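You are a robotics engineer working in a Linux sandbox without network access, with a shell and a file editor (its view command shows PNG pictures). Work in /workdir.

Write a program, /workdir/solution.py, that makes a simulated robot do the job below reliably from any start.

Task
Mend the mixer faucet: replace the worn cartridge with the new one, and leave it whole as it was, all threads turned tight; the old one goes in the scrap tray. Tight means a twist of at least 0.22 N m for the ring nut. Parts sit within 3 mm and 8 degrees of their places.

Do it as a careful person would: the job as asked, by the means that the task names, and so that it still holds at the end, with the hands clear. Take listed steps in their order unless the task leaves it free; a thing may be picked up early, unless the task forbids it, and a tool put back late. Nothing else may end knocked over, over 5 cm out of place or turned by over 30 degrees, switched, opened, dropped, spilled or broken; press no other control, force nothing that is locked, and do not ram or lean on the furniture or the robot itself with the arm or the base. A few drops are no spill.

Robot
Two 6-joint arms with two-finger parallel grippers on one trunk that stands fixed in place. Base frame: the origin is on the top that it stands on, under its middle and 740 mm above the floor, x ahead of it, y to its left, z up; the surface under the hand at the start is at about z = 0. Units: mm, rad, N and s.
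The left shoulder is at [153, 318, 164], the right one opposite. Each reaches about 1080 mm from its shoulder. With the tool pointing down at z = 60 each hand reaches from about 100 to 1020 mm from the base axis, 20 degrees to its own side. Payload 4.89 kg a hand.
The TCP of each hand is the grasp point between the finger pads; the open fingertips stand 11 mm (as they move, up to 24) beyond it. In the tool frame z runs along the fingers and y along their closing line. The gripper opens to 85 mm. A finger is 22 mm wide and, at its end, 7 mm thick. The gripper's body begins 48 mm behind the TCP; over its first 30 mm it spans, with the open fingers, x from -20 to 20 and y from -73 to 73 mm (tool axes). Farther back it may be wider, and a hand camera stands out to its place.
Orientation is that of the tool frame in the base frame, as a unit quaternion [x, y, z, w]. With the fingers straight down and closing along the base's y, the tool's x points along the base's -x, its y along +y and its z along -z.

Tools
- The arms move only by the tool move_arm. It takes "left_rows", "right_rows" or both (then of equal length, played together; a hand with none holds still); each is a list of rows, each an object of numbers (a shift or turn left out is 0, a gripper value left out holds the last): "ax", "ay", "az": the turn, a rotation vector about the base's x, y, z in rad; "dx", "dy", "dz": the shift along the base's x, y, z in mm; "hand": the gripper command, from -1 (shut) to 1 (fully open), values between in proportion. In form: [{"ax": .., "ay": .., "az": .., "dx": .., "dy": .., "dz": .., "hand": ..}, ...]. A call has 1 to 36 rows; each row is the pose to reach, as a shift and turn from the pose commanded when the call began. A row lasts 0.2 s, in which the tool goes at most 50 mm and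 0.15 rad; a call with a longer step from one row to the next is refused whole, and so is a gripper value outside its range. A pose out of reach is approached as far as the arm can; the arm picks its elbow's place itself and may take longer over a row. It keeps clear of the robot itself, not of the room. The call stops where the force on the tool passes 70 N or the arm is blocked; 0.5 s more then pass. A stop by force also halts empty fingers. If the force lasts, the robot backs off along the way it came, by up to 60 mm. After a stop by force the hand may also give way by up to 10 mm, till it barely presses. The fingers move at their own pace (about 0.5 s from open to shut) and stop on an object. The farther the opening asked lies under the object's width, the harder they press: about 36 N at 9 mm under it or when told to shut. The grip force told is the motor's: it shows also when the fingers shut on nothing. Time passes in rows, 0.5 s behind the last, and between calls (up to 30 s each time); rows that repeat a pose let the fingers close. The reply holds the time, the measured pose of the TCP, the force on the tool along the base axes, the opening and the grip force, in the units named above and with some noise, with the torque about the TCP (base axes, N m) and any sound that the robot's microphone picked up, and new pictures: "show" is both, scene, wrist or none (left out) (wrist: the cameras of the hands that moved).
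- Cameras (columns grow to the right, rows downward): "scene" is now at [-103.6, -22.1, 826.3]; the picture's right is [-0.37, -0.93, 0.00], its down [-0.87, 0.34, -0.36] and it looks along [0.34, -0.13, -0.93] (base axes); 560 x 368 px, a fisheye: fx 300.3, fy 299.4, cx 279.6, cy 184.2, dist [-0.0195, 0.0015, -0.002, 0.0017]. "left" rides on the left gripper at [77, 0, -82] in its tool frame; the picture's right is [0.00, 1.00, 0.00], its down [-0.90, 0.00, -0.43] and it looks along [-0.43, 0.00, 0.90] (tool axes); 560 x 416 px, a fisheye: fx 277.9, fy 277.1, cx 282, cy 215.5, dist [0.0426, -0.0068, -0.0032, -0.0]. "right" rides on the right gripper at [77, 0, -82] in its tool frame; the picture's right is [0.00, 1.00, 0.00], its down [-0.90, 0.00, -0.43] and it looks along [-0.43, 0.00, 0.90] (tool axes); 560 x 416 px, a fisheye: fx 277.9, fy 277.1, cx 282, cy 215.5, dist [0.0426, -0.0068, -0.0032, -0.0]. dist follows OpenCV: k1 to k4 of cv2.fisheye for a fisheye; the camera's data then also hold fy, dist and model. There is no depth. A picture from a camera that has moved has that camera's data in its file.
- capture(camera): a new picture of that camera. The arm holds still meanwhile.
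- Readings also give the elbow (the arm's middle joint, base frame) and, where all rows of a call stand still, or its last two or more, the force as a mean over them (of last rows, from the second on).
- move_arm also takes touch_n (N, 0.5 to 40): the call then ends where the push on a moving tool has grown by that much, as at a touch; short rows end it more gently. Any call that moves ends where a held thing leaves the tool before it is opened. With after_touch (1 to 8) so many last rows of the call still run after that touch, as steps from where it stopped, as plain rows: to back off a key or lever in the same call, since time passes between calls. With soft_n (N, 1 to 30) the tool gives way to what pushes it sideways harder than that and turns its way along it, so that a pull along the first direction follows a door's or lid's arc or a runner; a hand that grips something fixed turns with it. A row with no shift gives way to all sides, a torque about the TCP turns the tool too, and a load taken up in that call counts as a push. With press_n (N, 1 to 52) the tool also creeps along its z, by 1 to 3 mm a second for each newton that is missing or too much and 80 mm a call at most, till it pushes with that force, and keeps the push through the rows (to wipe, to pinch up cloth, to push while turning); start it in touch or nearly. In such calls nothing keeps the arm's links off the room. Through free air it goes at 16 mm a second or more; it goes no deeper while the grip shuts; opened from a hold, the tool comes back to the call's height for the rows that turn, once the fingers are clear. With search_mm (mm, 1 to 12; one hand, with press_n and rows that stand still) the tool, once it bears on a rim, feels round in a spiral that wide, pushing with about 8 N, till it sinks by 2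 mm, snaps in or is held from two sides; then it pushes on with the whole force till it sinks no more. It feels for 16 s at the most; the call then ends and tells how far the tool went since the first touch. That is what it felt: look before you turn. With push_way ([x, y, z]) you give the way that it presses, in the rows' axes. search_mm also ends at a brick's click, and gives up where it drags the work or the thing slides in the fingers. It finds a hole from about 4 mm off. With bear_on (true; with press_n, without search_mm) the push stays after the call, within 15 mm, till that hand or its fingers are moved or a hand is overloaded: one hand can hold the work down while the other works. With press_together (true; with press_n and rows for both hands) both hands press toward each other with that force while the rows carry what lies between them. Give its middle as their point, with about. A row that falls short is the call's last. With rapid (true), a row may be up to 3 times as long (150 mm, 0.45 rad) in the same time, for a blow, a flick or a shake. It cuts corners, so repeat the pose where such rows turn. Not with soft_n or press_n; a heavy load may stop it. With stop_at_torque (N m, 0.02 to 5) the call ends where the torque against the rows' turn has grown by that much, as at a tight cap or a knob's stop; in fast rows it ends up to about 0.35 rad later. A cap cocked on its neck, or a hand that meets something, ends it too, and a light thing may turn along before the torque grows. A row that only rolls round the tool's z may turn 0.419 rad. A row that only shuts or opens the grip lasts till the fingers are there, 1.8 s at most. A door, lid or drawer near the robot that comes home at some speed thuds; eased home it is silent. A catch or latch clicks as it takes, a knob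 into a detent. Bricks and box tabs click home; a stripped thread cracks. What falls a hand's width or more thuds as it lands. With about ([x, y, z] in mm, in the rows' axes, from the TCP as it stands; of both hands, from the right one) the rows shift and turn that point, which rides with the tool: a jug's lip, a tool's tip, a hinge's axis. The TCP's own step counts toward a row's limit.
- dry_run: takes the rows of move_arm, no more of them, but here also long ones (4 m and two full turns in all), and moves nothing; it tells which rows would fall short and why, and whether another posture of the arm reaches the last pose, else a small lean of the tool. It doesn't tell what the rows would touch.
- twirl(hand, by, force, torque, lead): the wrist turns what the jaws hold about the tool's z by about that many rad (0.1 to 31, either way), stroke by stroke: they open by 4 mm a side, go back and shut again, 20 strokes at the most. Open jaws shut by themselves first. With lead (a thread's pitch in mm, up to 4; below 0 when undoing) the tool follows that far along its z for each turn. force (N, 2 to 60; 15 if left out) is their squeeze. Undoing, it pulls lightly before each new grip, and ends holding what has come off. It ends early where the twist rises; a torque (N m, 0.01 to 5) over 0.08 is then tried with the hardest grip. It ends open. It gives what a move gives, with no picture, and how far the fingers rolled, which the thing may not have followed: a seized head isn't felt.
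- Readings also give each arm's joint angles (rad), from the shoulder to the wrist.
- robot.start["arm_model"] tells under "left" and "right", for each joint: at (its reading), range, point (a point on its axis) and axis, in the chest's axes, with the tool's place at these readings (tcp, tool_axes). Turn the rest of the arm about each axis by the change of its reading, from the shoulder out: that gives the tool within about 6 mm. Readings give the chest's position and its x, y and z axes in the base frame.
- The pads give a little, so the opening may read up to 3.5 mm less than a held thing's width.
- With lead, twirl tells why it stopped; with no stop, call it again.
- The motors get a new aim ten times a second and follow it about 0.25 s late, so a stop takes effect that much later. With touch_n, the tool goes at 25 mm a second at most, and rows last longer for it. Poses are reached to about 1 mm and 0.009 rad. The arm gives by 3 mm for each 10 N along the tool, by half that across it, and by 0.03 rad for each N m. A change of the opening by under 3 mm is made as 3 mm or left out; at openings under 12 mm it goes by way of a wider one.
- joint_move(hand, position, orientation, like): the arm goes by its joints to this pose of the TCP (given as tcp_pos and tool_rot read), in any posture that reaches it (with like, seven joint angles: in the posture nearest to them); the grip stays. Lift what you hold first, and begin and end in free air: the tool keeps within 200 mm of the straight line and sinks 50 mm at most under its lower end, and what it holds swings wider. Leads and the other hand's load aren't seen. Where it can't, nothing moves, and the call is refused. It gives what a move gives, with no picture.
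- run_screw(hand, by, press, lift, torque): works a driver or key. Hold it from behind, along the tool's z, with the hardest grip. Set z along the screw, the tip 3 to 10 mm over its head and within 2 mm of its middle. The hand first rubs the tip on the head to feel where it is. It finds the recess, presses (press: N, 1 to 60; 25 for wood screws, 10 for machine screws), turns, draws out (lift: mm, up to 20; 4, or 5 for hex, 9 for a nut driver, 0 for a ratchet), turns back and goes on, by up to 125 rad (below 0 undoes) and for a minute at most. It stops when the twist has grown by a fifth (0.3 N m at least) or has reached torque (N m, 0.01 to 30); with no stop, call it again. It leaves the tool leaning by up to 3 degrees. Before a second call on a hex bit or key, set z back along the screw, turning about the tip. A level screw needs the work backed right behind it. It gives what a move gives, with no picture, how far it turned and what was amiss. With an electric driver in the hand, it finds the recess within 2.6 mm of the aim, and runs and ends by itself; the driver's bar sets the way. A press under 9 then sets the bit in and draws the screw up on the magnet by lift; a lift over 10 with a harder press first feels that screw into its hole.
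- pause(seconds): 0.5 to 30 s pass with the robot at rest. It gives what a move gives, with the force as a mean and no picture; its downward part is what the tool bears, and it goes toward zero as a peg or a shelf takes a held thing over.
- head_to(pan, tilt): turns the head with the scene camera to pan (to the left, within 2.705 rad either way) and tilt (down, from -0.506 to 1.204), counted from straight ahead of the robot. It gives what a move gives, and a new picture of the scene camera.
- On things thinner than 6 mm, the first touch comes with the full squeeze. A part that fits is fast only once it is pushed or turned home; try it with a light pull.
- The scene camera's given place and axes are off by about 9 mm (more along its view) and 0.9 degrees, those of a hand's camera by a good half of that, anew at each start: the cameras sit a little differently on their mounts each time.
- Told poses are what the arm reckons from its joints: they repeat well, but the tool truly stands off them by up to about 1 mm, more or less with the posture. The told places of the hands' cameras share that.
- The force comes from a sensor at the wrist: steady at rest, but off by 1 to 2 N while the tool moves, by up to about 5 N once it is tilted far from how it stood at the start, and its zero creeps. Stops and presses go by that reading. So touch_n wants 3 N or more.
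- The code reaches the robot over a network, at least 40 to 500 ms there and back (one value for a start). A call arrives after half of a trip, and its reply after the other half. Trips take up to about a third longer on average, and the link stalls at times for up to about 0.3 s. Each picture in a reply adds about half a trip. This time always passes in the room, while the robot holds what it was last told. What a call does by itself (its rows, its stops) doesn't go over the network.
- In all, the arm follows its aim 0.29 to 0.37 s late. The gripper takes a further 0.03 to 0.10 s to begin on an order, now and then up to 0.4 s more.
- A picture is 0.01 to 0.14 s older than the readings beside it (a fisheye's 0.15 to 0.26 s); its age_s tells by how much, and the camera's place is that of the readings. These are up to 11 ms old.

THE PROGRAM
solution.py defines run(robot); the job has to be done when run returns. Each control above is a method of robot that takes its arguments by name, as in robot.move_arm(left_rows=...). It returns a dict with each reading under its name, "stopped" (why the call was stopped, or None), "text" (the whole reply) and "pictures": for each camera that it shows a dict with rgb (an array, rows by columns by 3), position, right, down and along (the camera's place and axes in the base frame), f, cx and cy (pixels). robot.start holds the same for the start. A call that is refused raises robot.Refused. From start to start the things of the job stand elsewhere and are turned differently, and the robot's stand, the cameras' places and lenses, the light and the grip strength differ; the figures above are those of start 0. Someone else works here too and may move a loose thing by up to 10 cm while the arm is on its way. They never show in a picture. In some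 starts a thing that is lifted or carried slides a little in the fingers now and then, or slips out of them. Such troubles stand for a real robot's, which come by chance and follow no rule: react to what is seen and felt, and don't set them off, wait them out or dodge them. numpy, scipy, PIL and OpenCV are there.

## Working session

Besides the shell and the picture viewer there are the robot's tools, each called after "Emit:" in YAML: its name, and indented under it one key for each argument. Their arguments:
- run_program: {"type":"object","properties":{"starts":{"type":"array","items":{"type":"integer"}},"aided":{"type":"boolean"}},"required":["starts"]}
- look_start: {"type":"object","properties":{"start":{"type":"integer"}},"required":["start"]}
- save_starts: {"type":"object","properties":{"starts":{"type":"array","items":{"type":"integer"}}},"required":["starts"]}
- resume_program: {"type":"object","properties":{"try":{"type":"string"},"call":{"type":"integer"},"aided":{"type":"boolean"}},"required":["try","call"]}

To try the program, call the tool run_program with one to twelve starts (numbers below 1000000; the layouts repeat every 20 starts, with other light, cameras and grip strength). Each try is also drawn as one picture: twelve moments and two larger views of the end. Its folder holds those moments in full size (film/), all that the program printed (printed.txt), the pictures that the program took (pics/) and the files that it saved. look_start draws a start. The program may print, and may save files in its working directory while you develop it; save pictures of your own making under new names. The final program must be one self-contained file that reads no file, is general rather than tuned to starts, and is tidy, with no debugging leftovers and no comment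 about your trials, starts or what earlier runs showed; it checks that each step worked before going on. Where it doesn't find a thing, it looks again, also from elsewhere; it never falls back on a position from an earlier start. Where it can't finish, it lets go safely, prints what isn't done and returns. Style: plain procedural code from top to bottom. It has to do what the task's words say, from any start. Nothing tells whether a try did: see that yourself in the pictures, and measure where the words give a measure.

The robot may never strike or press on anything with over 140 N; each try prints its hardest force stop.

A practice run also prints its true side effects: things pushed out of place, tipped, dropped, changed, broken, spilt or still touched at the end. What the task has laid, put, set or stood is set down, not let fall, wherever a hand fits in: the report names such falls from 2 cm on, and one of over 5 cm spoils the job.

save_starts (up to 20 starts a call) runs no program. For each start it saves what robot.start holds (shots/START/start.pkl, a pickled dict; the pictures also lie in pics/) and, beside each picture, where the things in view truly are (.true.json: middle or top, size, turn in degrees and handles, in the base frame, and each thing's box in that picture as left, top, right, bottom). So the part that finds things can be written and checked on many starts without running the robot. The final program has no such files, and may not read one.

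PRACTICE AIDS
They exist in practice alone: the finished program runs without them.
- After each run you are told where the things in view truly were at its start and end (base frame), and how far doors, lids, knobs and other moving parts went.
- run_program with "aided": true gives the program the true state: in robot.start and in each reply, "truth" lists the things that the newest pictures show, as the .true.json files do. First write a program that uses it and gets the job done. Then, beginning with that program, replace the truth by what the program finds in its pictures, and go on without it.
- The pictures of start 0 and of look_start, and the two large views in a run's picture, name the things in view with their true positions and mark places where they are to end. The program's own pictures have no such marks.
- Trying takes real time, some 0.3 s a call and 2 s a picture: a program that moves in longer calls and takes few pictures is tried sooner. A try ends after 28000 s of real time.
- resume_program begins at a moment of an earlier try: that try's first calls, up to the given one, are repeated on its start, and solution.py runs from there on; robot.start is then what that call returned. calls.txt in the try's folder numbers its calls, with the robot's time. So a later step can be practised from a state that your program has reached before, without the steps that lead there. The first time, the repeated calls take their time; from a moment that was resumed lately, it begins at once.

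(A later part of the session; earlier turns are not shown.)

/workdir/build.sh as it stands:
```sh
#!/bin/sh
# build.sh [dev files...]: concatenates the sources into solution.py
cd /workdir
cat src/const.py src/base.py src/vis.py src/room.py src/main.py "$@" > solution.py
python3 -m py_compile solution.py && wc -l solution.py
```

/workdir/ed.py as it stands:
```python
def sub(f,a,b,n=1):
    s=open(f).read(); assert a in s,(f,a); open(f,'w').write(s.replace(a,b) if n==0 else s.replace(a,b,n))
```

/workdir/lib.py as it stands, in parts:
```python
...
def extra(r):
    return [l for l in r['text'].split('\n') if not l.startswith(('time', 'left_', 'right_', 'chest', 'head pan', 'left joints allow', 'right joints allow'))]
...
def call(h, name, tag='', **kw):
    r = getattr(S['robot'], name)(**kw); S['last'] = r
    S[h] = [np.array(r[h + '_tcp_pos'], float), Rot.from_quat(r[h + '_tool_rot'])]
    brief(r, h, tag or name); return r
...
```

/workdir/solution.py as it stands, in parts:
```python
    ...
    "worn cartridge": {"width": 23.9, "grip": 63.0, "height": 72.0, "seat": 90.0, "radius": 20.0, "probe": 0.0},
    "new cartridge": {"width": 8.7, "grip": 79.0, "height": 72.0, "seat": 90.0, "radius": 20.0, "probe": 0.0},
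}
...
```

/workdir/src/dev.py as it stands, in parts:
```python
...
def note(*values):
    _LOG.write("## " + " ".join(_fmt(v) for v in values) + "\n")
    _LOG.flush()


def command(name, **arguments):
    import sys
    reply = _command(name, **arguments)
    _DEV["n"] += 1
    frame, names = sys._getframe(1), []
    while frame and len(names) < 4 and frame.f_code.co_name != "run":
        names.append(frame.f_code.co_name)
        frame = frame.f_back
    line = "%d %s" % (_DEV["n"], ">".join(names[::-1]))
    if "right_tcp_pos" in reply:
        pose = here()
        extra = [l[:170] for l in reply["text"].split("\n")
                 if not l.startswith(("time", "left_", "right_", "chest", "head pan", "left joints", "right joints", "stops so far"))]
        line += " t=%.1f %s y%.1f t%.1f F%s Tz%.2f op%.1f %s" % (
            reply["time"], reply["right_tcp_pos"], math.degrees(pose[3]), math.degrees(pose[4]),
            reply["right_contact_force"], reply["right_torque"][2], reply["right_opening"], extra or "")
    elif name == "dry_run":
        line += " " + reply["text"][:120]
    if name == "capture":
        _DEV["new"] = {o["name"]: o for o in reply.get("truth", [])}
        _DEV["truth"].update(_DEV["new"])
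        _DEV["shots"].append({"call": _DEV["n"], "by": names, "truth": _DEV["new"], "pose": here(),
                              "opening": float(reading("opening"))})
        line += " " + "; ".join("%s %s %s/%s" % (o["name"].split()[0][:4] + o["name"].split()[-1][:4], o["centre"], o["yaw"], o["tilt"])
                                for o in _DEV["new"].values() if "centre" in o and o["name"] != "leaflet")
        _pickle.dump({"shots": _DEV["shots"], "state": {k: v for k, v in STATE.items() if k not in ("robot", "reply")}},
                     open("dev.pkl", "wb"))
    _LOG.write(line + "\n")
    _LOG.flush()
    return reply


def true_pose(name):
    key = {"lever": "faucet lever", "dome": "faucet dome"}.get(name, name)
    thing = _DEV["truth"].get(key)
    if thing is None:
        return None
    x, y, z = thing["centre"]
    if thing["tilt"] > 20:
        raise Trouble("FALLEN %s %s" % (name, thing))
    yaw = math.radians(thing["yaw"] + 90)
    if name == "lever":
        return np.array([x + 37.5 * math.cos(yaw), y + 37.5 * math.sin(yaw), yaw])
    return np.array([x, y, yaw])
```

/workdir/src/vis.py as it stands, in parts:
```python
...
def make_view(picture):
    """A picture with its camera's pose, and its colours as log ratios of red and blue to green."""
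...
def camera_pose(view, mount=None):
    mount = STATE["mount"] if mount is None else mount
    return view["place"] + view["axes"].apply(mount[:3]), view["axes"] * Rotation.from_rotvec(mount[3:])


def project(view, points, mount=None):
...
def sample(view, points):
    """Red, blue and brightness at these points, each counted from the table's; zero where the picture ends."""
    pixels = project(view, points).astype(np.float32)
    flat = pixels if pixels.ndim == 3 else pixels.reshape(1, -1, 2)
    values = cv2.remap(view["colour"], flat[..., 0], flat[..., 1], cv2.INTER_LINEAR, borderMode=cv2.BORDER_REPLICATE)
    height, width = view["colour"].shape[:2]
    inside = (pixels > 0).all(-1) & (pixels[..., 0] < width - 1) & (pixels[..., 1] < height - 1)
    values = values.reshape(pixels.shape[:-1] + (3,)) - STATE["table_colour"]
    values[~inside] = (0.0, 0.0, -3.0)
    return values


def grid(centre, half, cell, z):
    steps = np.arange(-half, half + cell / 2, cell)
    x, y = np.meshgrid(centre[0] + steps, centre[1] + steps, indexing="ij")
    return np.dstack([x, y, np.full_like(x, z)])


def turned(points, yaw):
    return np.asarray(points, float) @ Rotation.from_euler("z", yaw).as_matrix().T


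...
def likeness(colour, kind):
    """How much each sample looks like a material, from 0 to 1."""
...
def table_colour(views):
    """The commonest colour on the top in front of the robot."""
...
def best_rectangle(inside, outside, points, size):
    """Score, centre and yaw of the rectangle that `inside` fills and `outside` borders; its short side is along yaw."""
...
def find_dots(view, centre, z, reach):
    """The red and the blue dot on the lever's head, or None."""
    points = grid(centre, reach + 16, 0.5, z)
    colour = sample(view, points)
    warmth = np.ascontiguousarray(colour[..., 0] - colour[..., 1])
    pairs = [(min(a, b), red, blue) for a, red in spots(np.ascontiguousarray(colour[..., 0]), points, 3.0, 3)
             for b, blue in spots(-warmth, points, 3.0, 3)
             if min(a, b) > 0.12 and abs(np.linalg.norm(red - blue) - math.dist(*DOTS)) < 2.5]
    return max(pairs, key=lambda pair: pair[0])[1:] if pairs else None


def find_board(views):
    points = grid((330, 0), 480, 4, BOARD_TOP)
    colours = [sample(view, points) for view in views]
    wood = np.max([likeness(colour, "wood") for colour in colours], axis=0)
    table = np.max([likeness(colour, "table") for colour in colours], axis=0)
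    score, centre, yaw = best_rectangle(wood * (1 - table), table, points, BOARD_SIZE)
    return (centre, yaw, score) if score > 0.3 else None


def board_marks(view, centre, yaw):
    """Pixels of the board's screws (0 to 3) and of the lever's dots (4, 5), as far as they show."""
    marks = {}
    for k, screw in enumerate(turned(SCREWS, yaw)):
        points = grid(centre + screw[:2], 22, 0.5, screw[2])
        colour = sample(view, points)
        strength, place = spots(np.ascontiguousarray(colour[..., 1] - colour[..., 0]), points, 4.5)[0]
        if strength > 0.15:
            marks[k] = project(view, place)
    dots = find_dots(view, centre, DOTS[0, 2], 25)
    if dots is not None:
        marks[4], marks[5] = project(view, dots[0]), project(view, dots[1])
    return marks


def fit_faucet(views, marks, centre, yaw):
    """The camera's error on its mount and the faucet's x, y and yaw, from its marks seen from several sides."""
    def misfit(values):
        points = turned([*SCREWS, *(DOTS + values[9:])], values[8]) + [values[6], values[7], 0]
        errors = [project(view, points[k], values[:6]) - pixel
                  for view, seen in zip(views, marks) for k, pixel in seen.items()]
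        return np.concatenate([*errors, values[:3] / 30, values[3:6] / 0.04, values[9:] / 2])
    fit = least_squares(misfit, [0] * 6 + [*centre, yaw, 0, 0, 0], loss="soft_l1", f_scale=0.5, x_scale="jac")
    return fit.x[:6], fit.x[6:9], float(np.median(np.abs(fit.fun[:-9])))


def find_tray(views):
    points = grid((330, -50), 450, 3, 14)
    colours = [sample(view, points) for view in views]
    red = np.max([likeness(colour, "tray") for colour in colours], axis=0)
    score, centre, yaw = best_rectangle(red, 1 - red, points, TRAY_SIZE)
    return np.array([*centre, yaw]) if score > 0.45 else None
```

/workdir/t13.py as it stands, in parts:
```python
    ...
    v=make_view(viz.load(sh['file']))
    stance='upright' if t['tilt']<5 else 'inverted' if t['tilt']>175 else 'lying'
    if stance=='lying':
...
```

```bash
cd /workdir && mkdir -p old && cp -r src old/src_v1 && cat > src/const.py <<'E'
"""Changes the cartridge of a mixer faucet. Lengths are in mm, angles in rad, forces in N, torques in N m.

The right hand does the work; the left one only helps to turn a fallen lever over.
A pose of the right hand is x, y, z, yaw and tilt, where the tilt is about the line along which the fingers close.
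"""
import math
from collections import namedtuple
from functools import lru_cache

import cv2
import numpy as np
from scipy import ndimage
from scipy.optimize import least_squares
from scipy.spatial import cKDTree
from scipy.spatial.transform import Rotation

# The robot.
DOWN = Rotation.from_quat([0.0, 1.0, 0.0, 0.0])
ARM_GIVE = np.array([0.15, 0.15, 0.3])
WRIST_OFFSET = 127.0
WRIST_RANGE = 2.9
STROKE = 5.2
FINGERTIP_ROW = 255
HAND_BALLS = [(0, -48, -66, 24), (0, 48, -66, 24), (0, 0, -100, 42), (0, 0, -170, 50), (77, 0, -90, 28)]
WRIST_BALLS = [(0, 0, -242, 55), (100, 0, -242, 55), (100, -WRIST_OFFSET, -242, 60)]

# Where the hands go.
HOVER_Z = 120.0
CARRY_Z = 235.0
TALL = 270.0
LOOKOUT_Z = 420.0
LOOKOUTS = [(440, -200, 0), (240, -170, 0), (240, 130, 0), (480, 150, math.pi), (620, -100, 0), (300, -280, math.pi),
            (240, 170, math.pi)]
LEFT_PARKING = [(480, 600, 450), (300, 790, 450), (-20, 790, 450)]
LEFT_WAITING = (650, 300, 470)
HANDOVER = (540, -150, 450)
TIPPING_TILTS = (-math.pi / 6, math.pi / 3)

# The faucet in its own frame: the origin is on the table under its axis, the spout points along -x.
BOARD_SIZE = (120.0, 170.0)
BOARD_TOP = 18.0
SCREWS = np.array([[45.0, 70.0, 19.8], [45.0, -70.0, 19.8], [-45.0, -70.0, 19.8], [-45.0, 70.0, 19.8]])
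SPOUT_TOP = 88.0
FAUCET_TOP = 170.0
DOTS = np.array([[-0.8, 7.0, FAUCET_TOP], [-0.8, -7.0, FAUCET_TOP]])
THREAD_PITCH = 1.5
TIGHT_TORQUE = 0.42
TRAY_SIZE = (100.0, 140.0)
TRAY_FLOOR = 4.0
TRAY_RIM = 22.0

# A part's shape is an outline (radius, height) that is turned about its axis, and boxes (x from, x to, half width,
# z from, z to); each band and box has a material. The stances are the ways in which it can rest on the table.
Shape = namedtuple("Shape", "outline boxes materials stances")
CARTRIDGE_OUTLINE = [(0, 0), (17.5, 0), (17.5, 3), (17.5, 8), (17.5, 37), (12, 37), (12, 53), (0, 53)]
CARTRIDGE_BOXES = [(-6, 6, 4.5, 53, 72), (-2.3, 2.3, 20, 30, 34)]
SHAPES = {
    "lever": Shape([(0, 0), (23, 0), (23, 24.7), (0, 24.7)], [(-98, -60, 9.8, 16, 23), (-60, -20, 11.2, 16, 23)],
                   ["chrome"] * 5, ["upright", "inverted", "left side", "right side"]),
    "dome": Shape([(25, 0), (27, 0), (27, 22), (16.5, 38), (14, 38), (25, 21), (25, 0)], [],
                  ["chrome"] * 6, ["upright", "inverted", "lying"]),
    "ring nut": Shape([(21, 0), (24, 0), (24, 16.4), (12.5, 16.4), (12.5, 13), (21, 13), (21, 0)], [],
                      ["brass"] * 6, ["upright", "inverted", "lying"]),
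    "worn cartridge": Shape(CARTRIDGE_OUTLINE, CARTRIDGE_BOXES, ["beige"] * 7 + [None, "beige"], ["upright", "lying"]),
    "new cartridge": Shape(CARTRIDGE_OUTLINE, CARTRIDGE_BOXES, ["blue", "blue", None] + ["blue"] * 4 + ["brass", "blue"],
                           ["upright", "lying"]),
}
STANCES = {stance: Rotation.from_euler("xy", angles, degrees=True) for stance, angles in {
    "upright": (0, 0), "lying": (0, -90), "inverted": (180, 0), "left side": (90, -8), "right side": (-90, -8)}.items()}

# How a part goes on the faucet: its foot's height when seated and when it first meets the faucet, the height over its
# foot at which it is held and its width there, the opening with which the fingertips bear on its top, the height
# over the seat above which it is caught on an edge, and the forces that guide it in and that push it home.
Fit = namedtuple("Fit", "seat entry hold width probe caught guide home")
FITS = {
    "lever": Fit(seat=145.3, entry=162, hold=12.5, width=45.5, probe=0, caught=7, guide=10, home=25),
    "dome": Fit(seat=105.0, entry=162, hold=12.5, width=53.6, probe=27, caught=14, guide=12, home=46),
    "ring nut": Fit(seat=112.6, entry=162, hold=12.0, width=47.4, probe=32, caught=12, guide=5, home=0),
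    "worn cartridge": Fit(seat=90.0, entry=127, hold=49.0, width=23.9, probe=0, caught=15, guide=15, home=0),
    "new cartridge": Fit(seat=90.0, entry=127, hold=65.0, width=10.5, probe=0, caught=15, guide=15, home=25),
}

# A part at rest: x and y of its middle, the height of what it rests on, its yaw and its stance.
Thing = namedtuple("Thing", "name x y floor yaw stance")
# The hand on a thing: the hand's yaw and tilt, the place on the part's axis that it holds and the width there.
Grip = namedtuple("Grip", "thing yaw tilt hold width")

STATE = {}


class Mishap(Exception):
    """A step did not work."""
E
cat > src/base.py <<'E'


# ---------------------------------------------------------------- the hands' motions

def command(name, **arguments):
    try:
        reply = getattr(STATE["robot"], name)(**arguments)
    except STATE["robot"].Refused as refusal:
        raise Mishap("the robot refused a move (%s)" % refusal) from refusal
    if "right_tcp_pos" in reply:
        STATE["reply"] = reply
    return reply


def reading(name, hand="right"):
    return np.array(STATE["reply"][hand + "_" + name], float)


def orientation(yaw, tilt):
    return Rotation.from_euler("ZY", [yaw, tilt]) * DOWN


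def near_angle(angle, reference, period=2 * math.pi):
    return angle + period * round((reference - angle) / period)


def here():
    """The measured pose of the right hand. The yaw counts whole turns of the wrist."""
    axes = Rotation.from_quat(reading("tool_rot")).as_matrix()
    joints = reading("joint angles")
    yaw = near_angle(math.atan2(-axes[0, 1], axes[1, 1]), joints[0] - joints[6])
    tilt = math.atan2(-(axes[0, 2] * math.cos(yaw) + axes[1, 2] * math.sin(yaw)), -axes[2, 2])
    return np.array([*reading("tcp_pos"), yaw, tilt])


def at_height(pose, z):
    return np.array([pose[0], pose[1], z, pose[3], pose[4]])


def arm_base(hand):
    start = STATE["robot"].start
    return np.add(start["arm_model"][hand]["point"][0][:2], start["chest position"][:2])


def wrist_middle(place):
    """The yaw at which the wrist is in the middle of its range, with the hand over this place."""
    x, y = place[:2] - arm_base("right")
    return math.atan2(y, x) - math.asin(min(1.0, WRIST_OFFSET / math.hypot(x, y)))


def hand_yaws(place, yaw=0.0, period=math.pi / 12):
    """The yaws, a period apart, that the wrist allows over this place; the nearest to its present one first."""
    middle, present = wrist_middle(place), here()[3]
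    yaws = near_angle(yaw, middle, period) + period * np.arange(-12, 13)
    allowed = (np.abs(yaws - middle) < min(WRIST_RANGE, 2.0 + period / 2)) | (yaws == yaws[12])
    return sorted(yaws[allowed], key=lambda value: abs(value - present))


def row(shift=(0, 0, 0), turn=(0, 0, 0), opening=None):
    values = dict(zip(("dx", "dy", "dz", "ax", "ay", "az"), map(float, (*shift, *turn))))
    if opening is not None:
        values["hand"] = float(np.clip(opening / 42.5 - 1, -1, 1))
    return values


def steps_through(waypoints, step, turn_step):
    poses = [here()]
    for point in waypoints:
        first, change = poses[-1], np.subtract(point, poses[-1])
        count = math.ceil(max(np.linalg.norm(change[:3]) / step, np.linalg.norm(change[3:]) / turn_step) - 0.02)
        poses += [first + change * k / count for k in range(1, count + 1)]
    return poses[1:] + [np.array(waypoints[-1], float)]


def rows_through(poses, opening=None):
    origin, back = reading("tcp_pos"), Rotation.from_quat(reading("tool_rot")).inv()
    rows, last = [], np.zeros(3)
    for pose in poses:
        turn = (orientation(pose[3], pose[4]) * back).as_rotvec()
        other = turn * (1 - 2 * math.pi / max(np.linalg.norm(turn), 1e-9))
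        last = turn if np.linalg.norm(turn - last) <= np.linalg.norm(other - last) else other
        rows.append(row(pose[:3] - origin, last, opening))
    return rows


def move(*waypoints, opening=None, step=40.0, **options):
    """Goes through these poses in straight lines; False if the hand was stopped or fell short."""
    poses = steps_through(waypoints, step, 0.125)
    while poses:
        count = 36 if len(poses) <= 36 else 30
        reply = command("move_arm", right_rows=rows_through(poses[:count], opening), **options)
        if reply["stopped"] or "out of reach" in reply["text"]:
            return False
        poses = poses[count:]
    return True


def reachable(*waypoints):
    return "fall short" not in command("dry_run", right_rows=rows_through(steps_through(waypoints, 400.0, 1.0)))["text"]


def route(goal):
    """Up, across and down, over anything tall; the hand turns in the middle part of the way."""
    start = here()
    passes_tall = cKDTree(STATE["tall"][:, :2]).query(np.linspace(start[:2], goal[:2], 9)[2:-2])[0].min() < 70
    level = max(TALL + 80 if passes_tall and math.dist(start[:2], goal[:2]) > 150 else CARRY_Z, start[2], goal[2])
    first, last = at_height(start, level), at_height(goal, level)
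    early, late = first.copy(), last.copy()
    early[:2] += (last[:2] - first[:2]) / 3
    late[:2] -= (last[:2] - first[:2]) / 3
    for pose in (early, late):
        pose[3] = np.clip(pose[3], wrist_middle(pose) - WRIST_RANGE, wrist_middle(pose) + WRIST_RANGE)
    return [first, early, late, last, np.array(goal, float)]


def travel(goal, opening=None):
    if not move(*route(goal), opening=opening):
        raise Mishap("the hand was stopped on its way, or lost what it held")


def rise(z):
    """Goes straight up to this height, also where losing touch with a part ends the first call."""
    for _ in range(2):
        if here()[2] < z - 3:
            move(at_height(here(), z))


def descend(z, touch=6.0):
    """Goes straight down to this height; False if it met something on the way."""
    return move(at_height(here(), z), step=5.0, touch_n=touch)


def nudge(shift):
    command("move_arm", right_rows=[row(shift)] * 2)


def ease():
    """Lets the arm's aim follow the force on the hand, so that it no longer pushes."""
    force = reading("contact_force")
    if np.linalg.norm(force) > 3:
        nudge(force * ARM_GIVE)


def press(force, **options):
    command("move_arm", right_rows=[row()] * 10, press_n=force, **options)


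def push(force):
    """Bears down with this force by aiming as much lower as the arm gives."""
    for _ in range(4):
        missing = force - reading("contact_force")[2]
        if missing > 3:
            move(at_height(here(), here()[2] - missing * ARM_GIVE[2]), step=1.5)


def roll(angle, climb=0.0, step=0.15, **options):
    count = max(1, math.ceil(abs(angle) / step))
    rows = [row((0, 0, climb * k / count), (0, 0, angle * k / count)) for k in range(1, count + 1)]
    return not command("move_arm", right_rows=rows, **options)["stopped"]


def set_fingers(opening):
    command("move_arm", right_rows=[row(opening=opening)])


def spread(width):
    return min(width + 22, 80)


def holds(width, hand="right"):
    return abs(reading("opening", hand) - width) < 2.7


def squeeze(width):
    """Grips a thing of this width; False if the fingers find something else."""
    set_fingers(width - 10)
    ease()
    return holds(width)


def finger_reach(opening):
    """How far the fingertips stand beyond the TCP."""
    return math.sqrt(57.15 ** 2 - (opening / 2 - 5.6) ** 2) - 32.7


def pose_around(point, yaw, tilt, width):
    """The hand's pose with the fingertips 10 mm beyond this point."""
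    return np.array([*(point - orientation(yaw, tilt).apply([0, 0, finger_reach(width) - 10])), yaw, tilt])


def move_left(place, rotation=DOWN, opening=None):
    shift = place - reading("tcp_pos", "left")
    turn = (rotation * Rotation.from_quat(reading("tool_rot", "left")).inv()).as_rotvec()
    count = math.ceil(max(np.linalg.norm(shift) / 45, np.linalg.norm(turn) / 0.135, 1))
    rows = [row(shift * k / count, turn * k / count, opening) for k in (*range(1, count + 1), count)]
    if command("move_arm", left_rows=rows)["stopped"]:
        raise Mishap("the left hand was stopped, or lost what it held")


def park_left_hand():
    for place in [(*reading("tcp_pos", "left")[:2], LEFT_PARKING[0][2]), *LEFT_PARKING]:
        move_left(place)
E
python3 - <<'E'
from ed import sub
sub('src/vis.py','STATE["table_colour"]','STATE["table colour"]',0)
sub('src/vis.py','''    score, centre, yaw = best_rectangle(wood * (1 - table), table, points, BOARD_SIZE)
    return (centre, yaw, score) if score > 0.3 else None''','''    score, centre, yaw = best_rectangle(wood * (1 - table), table, points, BOARD_SIZE)
    return np.array([*centre, yaw]) if score > 0.3 else None''')
sub('src/vis.py','''def board_marks(view, centre, yaw):''','''def board_marks(view, faucet):''')
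sub('src/vis.py','''enumerate(turned(SCREWS, yaw)):
        points = grid(centre + screw[:2]''','''enumerate(turned(SCREWS, faucet[2])):
        points = grid(faucet[:2] + screw[:2]''')
sub('src/vis.py','find_dots(view, centre, DOTS[0, 2], 25)','find_dots(view, faucet[:2], FAUCET_TOP, 25)')
sub('src/vis.py','def fit_faucet(views, marks, centre, yaw):','def fit_faucet(views, faucet):')
sub('src/vis.py','''    def misfit(values):
''','''    marks = [board_marks(view, faucet) for view in views]

    def misfit(values):
''')
sub('src/vis.py','''    fit = least_squares(misfit, [0] * 6 + [*centre, yaw, 0, 0, 0], loss="soft_l1", f_scale=0.5, x_scale="jac")
    return fit.x[:6], fit.x[6:9], float(np.median(np.abs(fit.fun[:-9])))''','''
    if sum(map(len, marks)) < 9:
        raise Mishap("the faucet was not seen well enough")
    fit = least_squares(misfit, [0] * 6 + [*faucet, 0, 0, 0], loss="soft_l1", f_scale=0.5, x_scale="jac")
    if np.median(np.abs(fit.fun[:-9])) > 1:
        raise Mishap("the pictures of the faucet do not agree")
    return fit.x[:6], fit.x[6:9]''')
sub('src/vis.py','''    """The red and the blue dot on the lever's head, or None."""''','''    """The places of the red and the blue dot on the lever's head, or None."""''')
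sub('src/vis.py','''def find_board(views):''','''def dots_yaw(dots):
    """The yaw of a lever with its dots at these places."""
    across = dots[0] - dots[1]
    return math.atan2(-across[0], across[1])


def find_board(views):''')
E
cat > src/shape.py <<'E'


# ---------------------------------------------------------------- the parts' shapes

@lru_cache
def faces(name):
    """The part's surface as quadrangles, and the material of each."""
    shape = SHAPES[name]
    ring = np.array([[math.cos(angle), math.sin(angle), 0] for angle in np.linspace(0, 2 * math.pi, 33)])
    circles = [radius * ring + [0, 0, z] for radius, z in shape.outline]
    bands = [np.stack([low[:-1], low[1:], high[1:], high[:-1]], axis=1) for low, high in zip(circles, circles[1:])]
    for x0, x1, half, z0, z1 in shape.boxes:
        low, high = (np.array([[x0, -half, z], [x1, -half, z], [x1, half, z], [x0, half, z]], float) for z in (z0, z1))
        sides = np.stack([low, np.roll(low, -1, 0), np.roll(high, -1, 0), high], axis=1)
        bands.append(np.concatenate([sides, [low[::-1], high]]))
    return np.concatenate(bands), np.repeat(shape.materials, [len(band) for band in bands])


def height_of(name):
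    return faces(name)[0][..., 2].max()


def diameter_of(name):
    return 2 * max(radius for radius, _ in SHAPES[name].outline)


def is_round(thing):
    return thing.stance != "lying" and thing.name not in ("lever", "new cartridge")


def in_room(thing, points):
    """Points of the part's own frame in the base frame."""
    stance, middle = STANCES[thing.stance].as_matrix(), [0, 0, height_of(thing.name) / 2]
    lowest = ((faces(thing.name)[0] - middle) @ stance.T)[..., 2].min()
    return turned(np.subtract(points, middle) @ stance.T, thing.yaw) + [thing.x, thing.y, thing.floor - lowest]


def floor_at(place):
    """The height of what a thing at this place rests on: the board, the tray or the table."""
    for pose, size, top in ((STATE["faucet"], BOARD_SIZE, BOARD_TOP), (STATE["tray"], TRAY_SIZE, TRAY_FLOOR)):
        offset = turned([place[0] - pose[0], place[1] - pose[1], 0], -pose[2])
        if (2 * np.abs(offset[:2]) < size).all():
            return top
    return 0.0


def draw(view, thing, kinds, half, cell, z):
    """The part as this view would show it on the plane z: 0 background, 1 unknown, from 2 on the kinds of material.

    Metal that mirrors the table is unknown.
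    """
    quads, materials = in_room(thing, faces(thing.name)[0]), faces(thing.name)[1]
    eye = camera_pose(view)[0]
    rays = quads.mean(1) - eye
    distances = np.linalg.norm(rays, axis=1)
    normals = np.cross(quads[:, 2] - quads[:, 0], quads[:, 3] - quads[:, 1])
    facing = (rays * normals).sum(1) / (normals ** 2).sum(1)
    mirrors_table = (rays[:, 2] - 2 * normals[:, 2] * facing) / distances < -0.5
    labels = np.ones(len(quads), int)
    for k, kind in enumerate(kinds):
        labels[(materials == kind) & ~(mirrors_table & (kind in ("chrome", "brass")))] = k + 2
    flat = eye[:2] + (quads - eye)[..., :2] * (z - eye[2]) / (quads - eye)[..., 2:]
    corners = np.round((flat - [thing.x, thing.y] + half)[..., ::-1] * 16 / cell).astype(np.int32)
    image = np.zeros((round(2 * half / cell) + 1,) * 2, np.uint8)
    for k in np.argsort(-distances):
        if facing[k] < 0:
            cv2.fillConvexPoly(image, corners[k], int(labels[k]), cv2.LINE_8, 4)
    return image


def fit_shape(view, thing, turns, reach, cell):
    """Turns the part by each of these angles and slides it over the picture; gives the best (score, thing)."""
    kinds = list(dict.fromkeys(kind for kind in SHAPES[thing.name].materials if kind))
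    half, z = 120 if thing.name == "lever" else 64, thing.floor + 20
    colour = sample(view, grid((thing.x, thing.y), half + reach, cell, z))
    maps = [likeness(colour, kind) for kind in kinds]
    best = (-1.0, thing)
    for turn in turns:
        trial = thing._replace(yaw=thing.yaw + turn)
        labels = draw(view, trial, kinds, half, cell, z)
        scores, weights = [], []
        for k, values in enumerate(maps):
            inside = labels == k + 2
            distance = cv2.distanceTransform(np.uint8(~inside), cv2.DIST_L2, 3) * cell
            border = np.select([inside, labels == 1, distance < 4, distance < 14], [0, 0.15, 2, 0.5])
            hits, spill = (cv2.matchTemplate(values, np.float32(mask), cv2.TM_CCORR) for mask in (inside, border))
            scores.append(hits / (inside.sum() + spill + 1))
            weights.append(math.sqrt(inside.sum() + 1))
        score = np.average(scores, axis=0, weights=weights)
        i, j = np.unravel_index(score.argmax(), score.shape)
        if score[i, j] > best[0]:
            best = (float(score[i, j]), trial._replace(x=thing.x + i * cell - reach, y=thing.y + j * cell - reach))
    return best


def recognise(view, name, place):
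    """The best (score, thing) for this part within a few cm of the place."""
    found = []
    for stance in SHAPES[name].stances:
        thing = Thing(name, place[0], place[1], floor_at(place), 0.0, stance)
        turns = np.zeros(1) if is_round(thing) else np.arange(-15, 15) * math.pi / 15
        thing = fit_shape(view, thing, turns, 50 if name == "lever" else 30, 2.0)[1]
        thing = thing._replace(floor=floor_at((thing.x, thing.y)))
        if name == "new cartridge" and stance == "upright":
            thing = fit_shape(view, thing, turns[8:23], 4, 0.5)[1]
        found.append(fit_shape(view, thing, turns[np.abs(turns) < 0.7] / 5, 6, 1.0))
    thing = max(found, key=lambda pair: pair[0])[1]
    score, thing = fit_shape(view, thing, [0] if is_round(thing) else np.arange(-2, 3) * 0.012, 2, 0.5)
    if name == "lever" and thing.stance in ("upright", "inverted"):
        dots = find_dots(view, (thing.x, thing.y), thing.floor + height_of(name), 6)
        if dots is None:
            return score, thing._replace(stance="inverted")
        x, y, _ = np.mean(dots, axis=0) - turned(DOTS.mean(0), thing.yaw)
        return score, thing._replace(x=x, y=y, stance="upright")
    return score, thing
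E
cat > src/room.py <<'E'


# ---------------------------------------------------------------- room on the table

def block(x_range, y_range, top, pose):
    """Columns (x, y, top) that fill a rectangle given in the frame of a thing at pose (x, y, yaw)."""
    x, y = np.meshgrid(*(np.linspace(*span, math.ceil((span[1] - span[0]) / 10) + 1) for span in (x_range, y_range)))
    return turned(np.c_[x.ravel(), y.ravel(), np.full(x.size, top)], pose[2]) + [pose[0], pose[1], 0]


def part_columns(thing):
    points = in_room(thing._replace(x=0, y=0, yaw=0), faces(thing.name)[0]).reshape(-1, 3)
    low, high = points.min(0), points.max(0)
    return block((low[0] + 4, high[0] - 4), (low[1] + 4, high[1] - 4), high[2] + 4, (thing.x, thing.y, thing.yaw))


def known_columns(skip=None):
    """The board, the faucet, the tray's rim and the loose parts."""
    faucet, (board_x, board_y), (tray_x, tray_y) = STATE["faucet"], np.divide(BOARD_SIZE, 2), np.divide(TRAY_SIZE, 2)
    columns = [block((-board_x, board_x), (-board_y, board_y), BOARD_TOP, faucet),
               block((-24, 24), (-24, 24), FAUCET_TOP, faucet),
               block((-115, 0), (-15, 15), SPOUT_TOP if "lever" in STATE["loose"] else FAUCET_TOP, faucet)]
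    for side in (-1, 1):
        columns += [block((side * tray_x, side * tray_x), (-tray_y, tray_y), TRAY_RIM, STATE["tray"]),
                    block((-tray_x, tray_x), (side * tray_y, side * tray_y), TRAY_RIM, STATE["tray"])]
    return np.concatenate(columns + [part_columns(thing) for name, thing in STATE["loose"].items() if name != skip])


def tall_columns(views):
    """Whatever is not bare table in any view, and does not belong to the job, counts as tall."""
    points = grid((350, -50), 520, 5, 0)
    colours = [sample(view, points) for view in views]
    bare = np.max([likeness(colour, kind) for colour in colours for kind in ("table", "tray", "blue")], axis=0) > 0.5
    taken = points[::2, ::2][ndimage.binary_opening(~bare, iterations=2)[::2, ::2]]
    return taken[cKDTree(known_columns()[:, :2]).query(taken[:, :2])[0] > 25] + [0, 0, TALL]


def all_columns(skip):
    return np.concatenate([known_columns(skip), STATE["tall"]])


def clearance(pose, opening, columns, more_balls=()):
    """The least distance between the columns and the hand at this pose, taken as balls (x, y, z, radius)."""
    fingers = [(0, side * (opening / 2 + out), z, radius) for side in (-1, 1)
               for out, z, radius in ((2, 12, 10), (8, -12, 13), (16, -36, 16))]
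    balls = np.array([*fingers, *HAND_BALLS, *more_balls])
    offsets = (orientation(pose[3], pose[4]).apply(balls[:, :3]) + pose[:3])[:, None] - columns[None]
    offsets[..., 2] = np.maximum(offsets[..., 2], 0)
    return (np.linalg.norm(offsets, axis=-1).min(1) - balls[:, 3]).min()


def best_pose(poses, opening, name):
    """The index of the first pose among those with the most room that the arm can reach; upright ones count more."""
    columns = all_columns(name)
    rooms = [min(clearance(pose, opening, columns), 15.0) for pose in poses]
    for k in sorted(range(len(poses)), key=lambda k: -round((rooms[k] - 30 * abs(poses[k][4])) / 5)):
        if rooms[k] > -12 and reachable(*route(poses[k])):
            return k
    raise Mishap("the hand has no room at the " + name)


def free_spots(thing):
    """Places where this part can rest with room for the hand around it; roomy ones near the faucet come first."""
    faucet = STATE["faucet"]
    places = grid((420, -130), 300, 10, 0).reshape(-1, 3)[:, :2]
    reach = np.linalg.norm(places - arm_base("right"), axis=1)
    places = places[(reach > 300) & (reach < 720) & (places[:, 0] > 180)]
    places = places[[floor_at(place) == 0 for place in places]]
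    outline = part_columns(thing._replace(x=0, y=0, yaw=faucet[2]))[:, :2]
    columns = np.concatenate([all_columns(thing.name), *STATE["taken"]])
    room = np.full(len(places), 70.0)
    for low, high, margin in ((0, 50, 0), (50, math.inf, 35)):
        tree = cKDTree(columns[(columns[:, 2] >= low) & (columns[:, 2] < high), :2])
        room = np.minimum(room, tree.query(places[:, None] + outline[None])[0].min(1) - margin)
    order = np.argsort(0.1 * np.linalg.norm(places - faucet[:2], axis=1) - room)
    if room.max() < 20:
        raise Mishap("there is no free room for the " + thing.name)
    return places[order[room[order] >= 20]]
E
cat > src/look.py <<'E'


# ---------------------------------------------------------------- looking

def look():
    return make_view(command("capture", camera="right")["pictures"]["right"])


def look_from(pose):
    travel(pose, opening=None if STATE["grip"] else 85)
    return look()


def lookout_views():
    """Pictures from high over the table, one after the other."""
    for x, y, yaw in LOOKOUTS:
        if reachable(*route((x, y, LOOKOUT_Z, yaw, 0))):
            yield look_from((x, y, LOOKOUT_Z, yaw, 0))


def survey():
    """Finds the faucet, the tray and the free room, and works out how the hand camera sits on its mount."""
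    views = []
    for view in lookout_views():
        views.append(view)
        if len(views) >= 3:
            STATE["table colour"] = table_colour(views)
            faucet = find_board(views)
            if faucet is not None and find_tray(views) is not None:
                break
    else:
        raise Mishap("the faucet or the tray was not found")
    close = [look_from((faucet[0], faucet[1] + aside, 240, yaw, 0)) for yaw, aside in ((math.pi, 0), (math.pi / 2, 50), (0, 0))]
    for view in close:
        dots = find_dots(view, faucet[:2], FAUCET_TOP, 25)
        if dots is not None:
            faucet[2] = near_angle(faucet[2], dots_yaw(dots), math.pi)
    for group in (close, close + views):
        STATE["mount"], faucet = fit_faucet(group, faucet)
    STATE["faucet"], STATE["tray"] = faucet, find_tray(views)
    STATE["tall"] = tall_columns(views + close)
    note("faucet", faucet, STATE["tray"], STATE["mount"])
    locate("new cartridge", views)


def sightings(view, name, centre, reach):
    """(score, thing) for whatever looks like this part around the centre and is no other known thing, best first."""
    points = grid(centre, reach, 4, 20)
    values = likeness(sample(view, points), SHAPES[name].materials[0])
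    values[project(view, points)[..., 1] > FINGERTIP_ROW] = 0
    eye, columns = camera_pose(view)[0], all_columns(name)
    columns = columns[columns[:, 2] > TRAY_RIM]
    hidden = np.zeros(values.shape, np.uint8)
    for share in np.linspace(0, 1, 25):
        heights = np.minimum(share * columns[:, 2:], eye[2] - 40)
        places = eye[:2] + (columns[:, :2] - eye[:2]) * (eye[2] - 20) / (eye[2] - heights)
        cells = np.round((places - points[0, 0, :2]) / 4).astype(int)
        hidden[tuple(cells[((cells >= 0) & (cells < len(values))).all(1)].T)] = 1
    values[cv2.dilate(hidden, np.ones((5, 5))) > 0] = 0
    blobs = cv2.GaussianBlur(cv2.morphologyEx(values, cv2.MORPH_OPEN, np.ones((2, 2))), (0, 0), 4)
    peaks = (blobs > 0.12) & (blobs == ndimage.maximum_filter(blobs, 13))
    found = [recognise(view, name, place) for place in points[peaks][np.argsort(-blobs[peaks])[:5]]]
    return sorted(found, key=lambda pair: -pair[0])


def sight(name, place):
    """Looks from where the hand is and notes how the part rests; False if it is not near this place."""
    found = sightings(look(), name, place, 100)
    note("sight", name, [(score, *thing[1:]) for score, thing in found[:2]])
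    if found and found[0][0] > 0.5:
        STATE["loose"][name] = found[0][1]
        return True
    return False


def inspect(name, place):
    """Looks closely at a place, with the camera on the side away from the faucet; False if the part is not there."""
    place, faucet = np.array(place[:2]), STATE["faucet"][:2]
    ways = [(yaw, np.array([math.cos(yaw), math.sin(yaw)])) for yaw in hand_yaws(place, period=math.pi / 4)]
    ways.sort(key=lambda way: -min(math.dist(place - 77 * way[1], faucet), 150))
    poses = [np.array([*(place - back * way), 200, yaw, 0]) for back in (0, 80) for yaw, way in ways]
    try:
        pose = poses[best_pose(poses, 85, name)]
    except Mishap:
        return False
    travel(pose, opening=85)
    return sight(name, place)


def locate(name, views=()):
    """Finds a loose part: where it was seen last, else in these views, else from the lookouts."""
    last = STATE["loose"].pop(name, None)
    if last and inspect(name, (last.x, last.y)):
        return
    for group in (views, lookout_views()):
        for view in group:
            for score, thing in sightings(view, name, (380, -50), 480)[:2]:
                note("candidate", name, score, thing[1:])
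                if score > 0.35 and inspect(name, (thing.x, thing.y)):
                    return
    raise Mishap("the %s was not found" % name)


def locate_tray():
    """Looks whether the tray still stands where it stood, else finds it again."""
    x, y, _ = STATE["tray"]
    for group in ([look_from((x, y, 330, hand_yaws((x, y))[0], 0))], lookout_views()):
        for view in group:
            tray = find_tray([view])
            if tray is not None:
                STATE["tray"] = tray
                return
    raise Mishap("the tray was not found")
E
cat > src/main.py <<'E'


# ---------------------------------------------------------------- loose parts

def hand_pose(grip):
    point = in_room(grip.thing, [0, 0, grip.hold]) + [0, 0, 10 * abs(grip.tilt)]
    return pose_around(point, grip.yaw, grip.tilt, grip.width)


def carried(grip, place, floor, yaw):
    """The same grip with the part at another place and the hand at another yaw."""
    thing = grip.thing._replace(x=place[0], y=place[1], floor=floor, yaw=grip.thing.yaw + yaw - grip.yaw)
    return grip._replace(thing=thing, yaw=yaw)


def best_grip(grips):
    return grips[best_pose([hand_pose(grip) for grip in grips], spread(grips[0].width), grips[0].thing.name)]


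def grip_period(thing):
    """The angle between the yaws at which the hand can take this part."""
    if is_round(thing):
        return math.pi / 12
    return math.pi / 2 if thing.name == "new cartridge" and thing.stance == "upright" else math.pi


def choose_grip(thing):
    name, height = thing.name, height_of(thing.name)
    if thing.stance == "upright":
        hold, width = FITS[name].hold, FITS[name].width
    elif name == "lever":
        hold, width = height / 2, diameter_of(name) if thing.stance == "inverted" else height
    else:
        hold, width = height - 16 if thing.stance == "inverted" else 16, diameter_of(name)
    yaws = hand_yaws((thing.x, thing.y), thing.yaw, grip_period(thing))
    return best_grip([Grip(thing, yaw, tilt, hold, width) for tilt in (0, 0.35, -0.35) for yaw in yaws])


def suits_faucet(grip):
    return grip.thing.stance == "upright" and grip.tilt == 0


def approach(name):
    """Brings the open hand over a loose part and looks again, till the part is where the hand expects it."""
    for _ in range(5):
        grip = choose_grip(STATE["loose"][name])
        thing = grip.thing
        travel(at_height(hand_pose(grip), HOVER_Z + thing.floor), opening=spread(grip.width))
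        if not sight(name, (thing.x, thing.y)):
            locate(name)
            continue
        seen = STATE["loose"][name]
        yaw = near_angle(seen.yaw, grip.yaw, grip_period(seen))
        if seen.stance == thing.stance and math.dist(seen[1:3], thing[1:3]) < 8 and abs(yaw - grip.yaw) < 0.5:
            return grip._replace(thing=seen, yaw=yaw)
    raise Mishap("the %s does not keep its place" % name)


def centre_in_fingers(grip):
    """Grips once more at right angles, where there is room, so that the part stands on the hand's axis."""
    turn = math.copysign(math.pi / 2, wrist_middle(here()) - grip.yaw)
    poses = [hand_pose(grip._replace(yaw=grip.yaw + share * turn)) for share in (0.33, 0.67, 1)]
    columns = all_columns(grip.thing.name)
    if min(clearance(pose, spread(grip.width), columns) for pose in poses) < 5 or not reachable(*poses):
        return grip
    poses[-1][:2] = here()[:2]
    set_fingers(spread(grip.width))
    if not (move(poses[-1]) and squeeze(grip.width)):
        raise Mishap("the fingers missed the " + grip.thing.name)
    return grip._replace(yaw=grip.yaw + turn)


def pick_up(name):
    grip = approach(name)
    pose = hand_pose(grip)
    move(at_height(pose, here()[2] - 8))
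    if not (descend(pose[2]) and squeeze(grip.width)):
        raise Mishap("the fingers missed the " + name)
    if suits_faucet(grip) and name in ("new cartridge", "ring nut", "dome"):
        grip = centre_in_fingers(grip)
    if name == "new cartridge" and grip.thing.stance == "upright":
        across_flats = reading("opening") < grip.width
        grip = grip._replace(thing=grip.thing._replace(yaw=grip.yaw + (0 if across_flats else math.pi / 2)))
    del STATE["loose"][name]
    STATE["grip"] = grip
    lifted = at_height(here(), pose[2] + 10)
    clear = lifted.copy()
    clear[:2] *= np.clip(130 / math.hypot(*pose[:2]), 1, 1 + 25 / math.hypot(*pose[:2]))
    if not (move(lifted, clear, at_height(clear, HOVER_Z + grip.thing.floor)) and holds(grip.width)):
        raise Mishap("the %s slipped out of the fingers" % name)
    return grip


def let_go():
    STATE["grip"] = None
    ease()
    set_fingers(spread(reading("opening")))


def touch_down(z):
    """Lowers the held part till it rests, at about this height of the hand; False if that is much higher."""
    descend(z - 6, touch=4)
    if here()[2] > z + 3:
        descend(z - 6, touch=4)
    note("touch down", here()[2] - z)
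    return here()[2] < z + 14


def set_down(grip):
    """Carries the held part to the place that this grip names and stands it there."""
    pose, thing = hand_pose(grip), grip.thing
    travel(at_height(pose, pose[2] + 35))
    if not holds(grip.width):
        raise Mishap("the %s slipped out of the fingers" % thing.name)
    if not touch_down(pose[2]):
        STATE["taken"].append(part_columns(thing))
        raise Mishap("something is in the way of the " + thing.name)
    STATE["loose"][thing.name] = thing


def leave(name):
    """Lets go of a part that has been set down and looks how it rests."""
    thing = STATE["loose"][name]
    let_go()
    rise(HOVER_Z)
    if abs(here()[4]) > 0.5 or not sight(name, (thing.x, thing.y)):
        locate(name)


def put_away():
    """Sets the held part down as it is: the worn cartridge in the tray, any other on the table."""
    grip = STATE["grip"]
    name = grip.thing.name
    if name == "worn cartridge":
        locate_tray()
        places = turned([(0, shift, 0) for shift in (0, 25, -25)], STATE["tray"][2])[:, :2] + STATE["tray"][:2]
    else:
        places = free_spots(grip.thing)[:1]
    along_spout = STATE["faucet"][2] + grip.yaw - grip.thing.yaw
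    set_down(best_grip([carried(grip, place, floor_at(place), yaw) for place in places
                        for yaw in hand_yaws(place, along_spout, 2 * math.pi if name == "lever" else math.pi / 12)]))
    leave(name)


def swing(point, yaw, width, tilt):
    """Tilts the hand about a point between its fingers."""
    return move(*(pose_around(point, yaw, angle, width) for angle in np.linspace(here()[4], tilt, 7)))


def tipping_site(grip):
    """This grip at a free place where the hand and the wrist have room to lean far over."""
    columns = all_columns(grip.thing.name)
    for place in free_spots(grip.thing)[::3]:
        poses = [pose_around([*place, 16], wrist_middle(place), tilt, grip.width) for tilt in TIPPING_TILTS]
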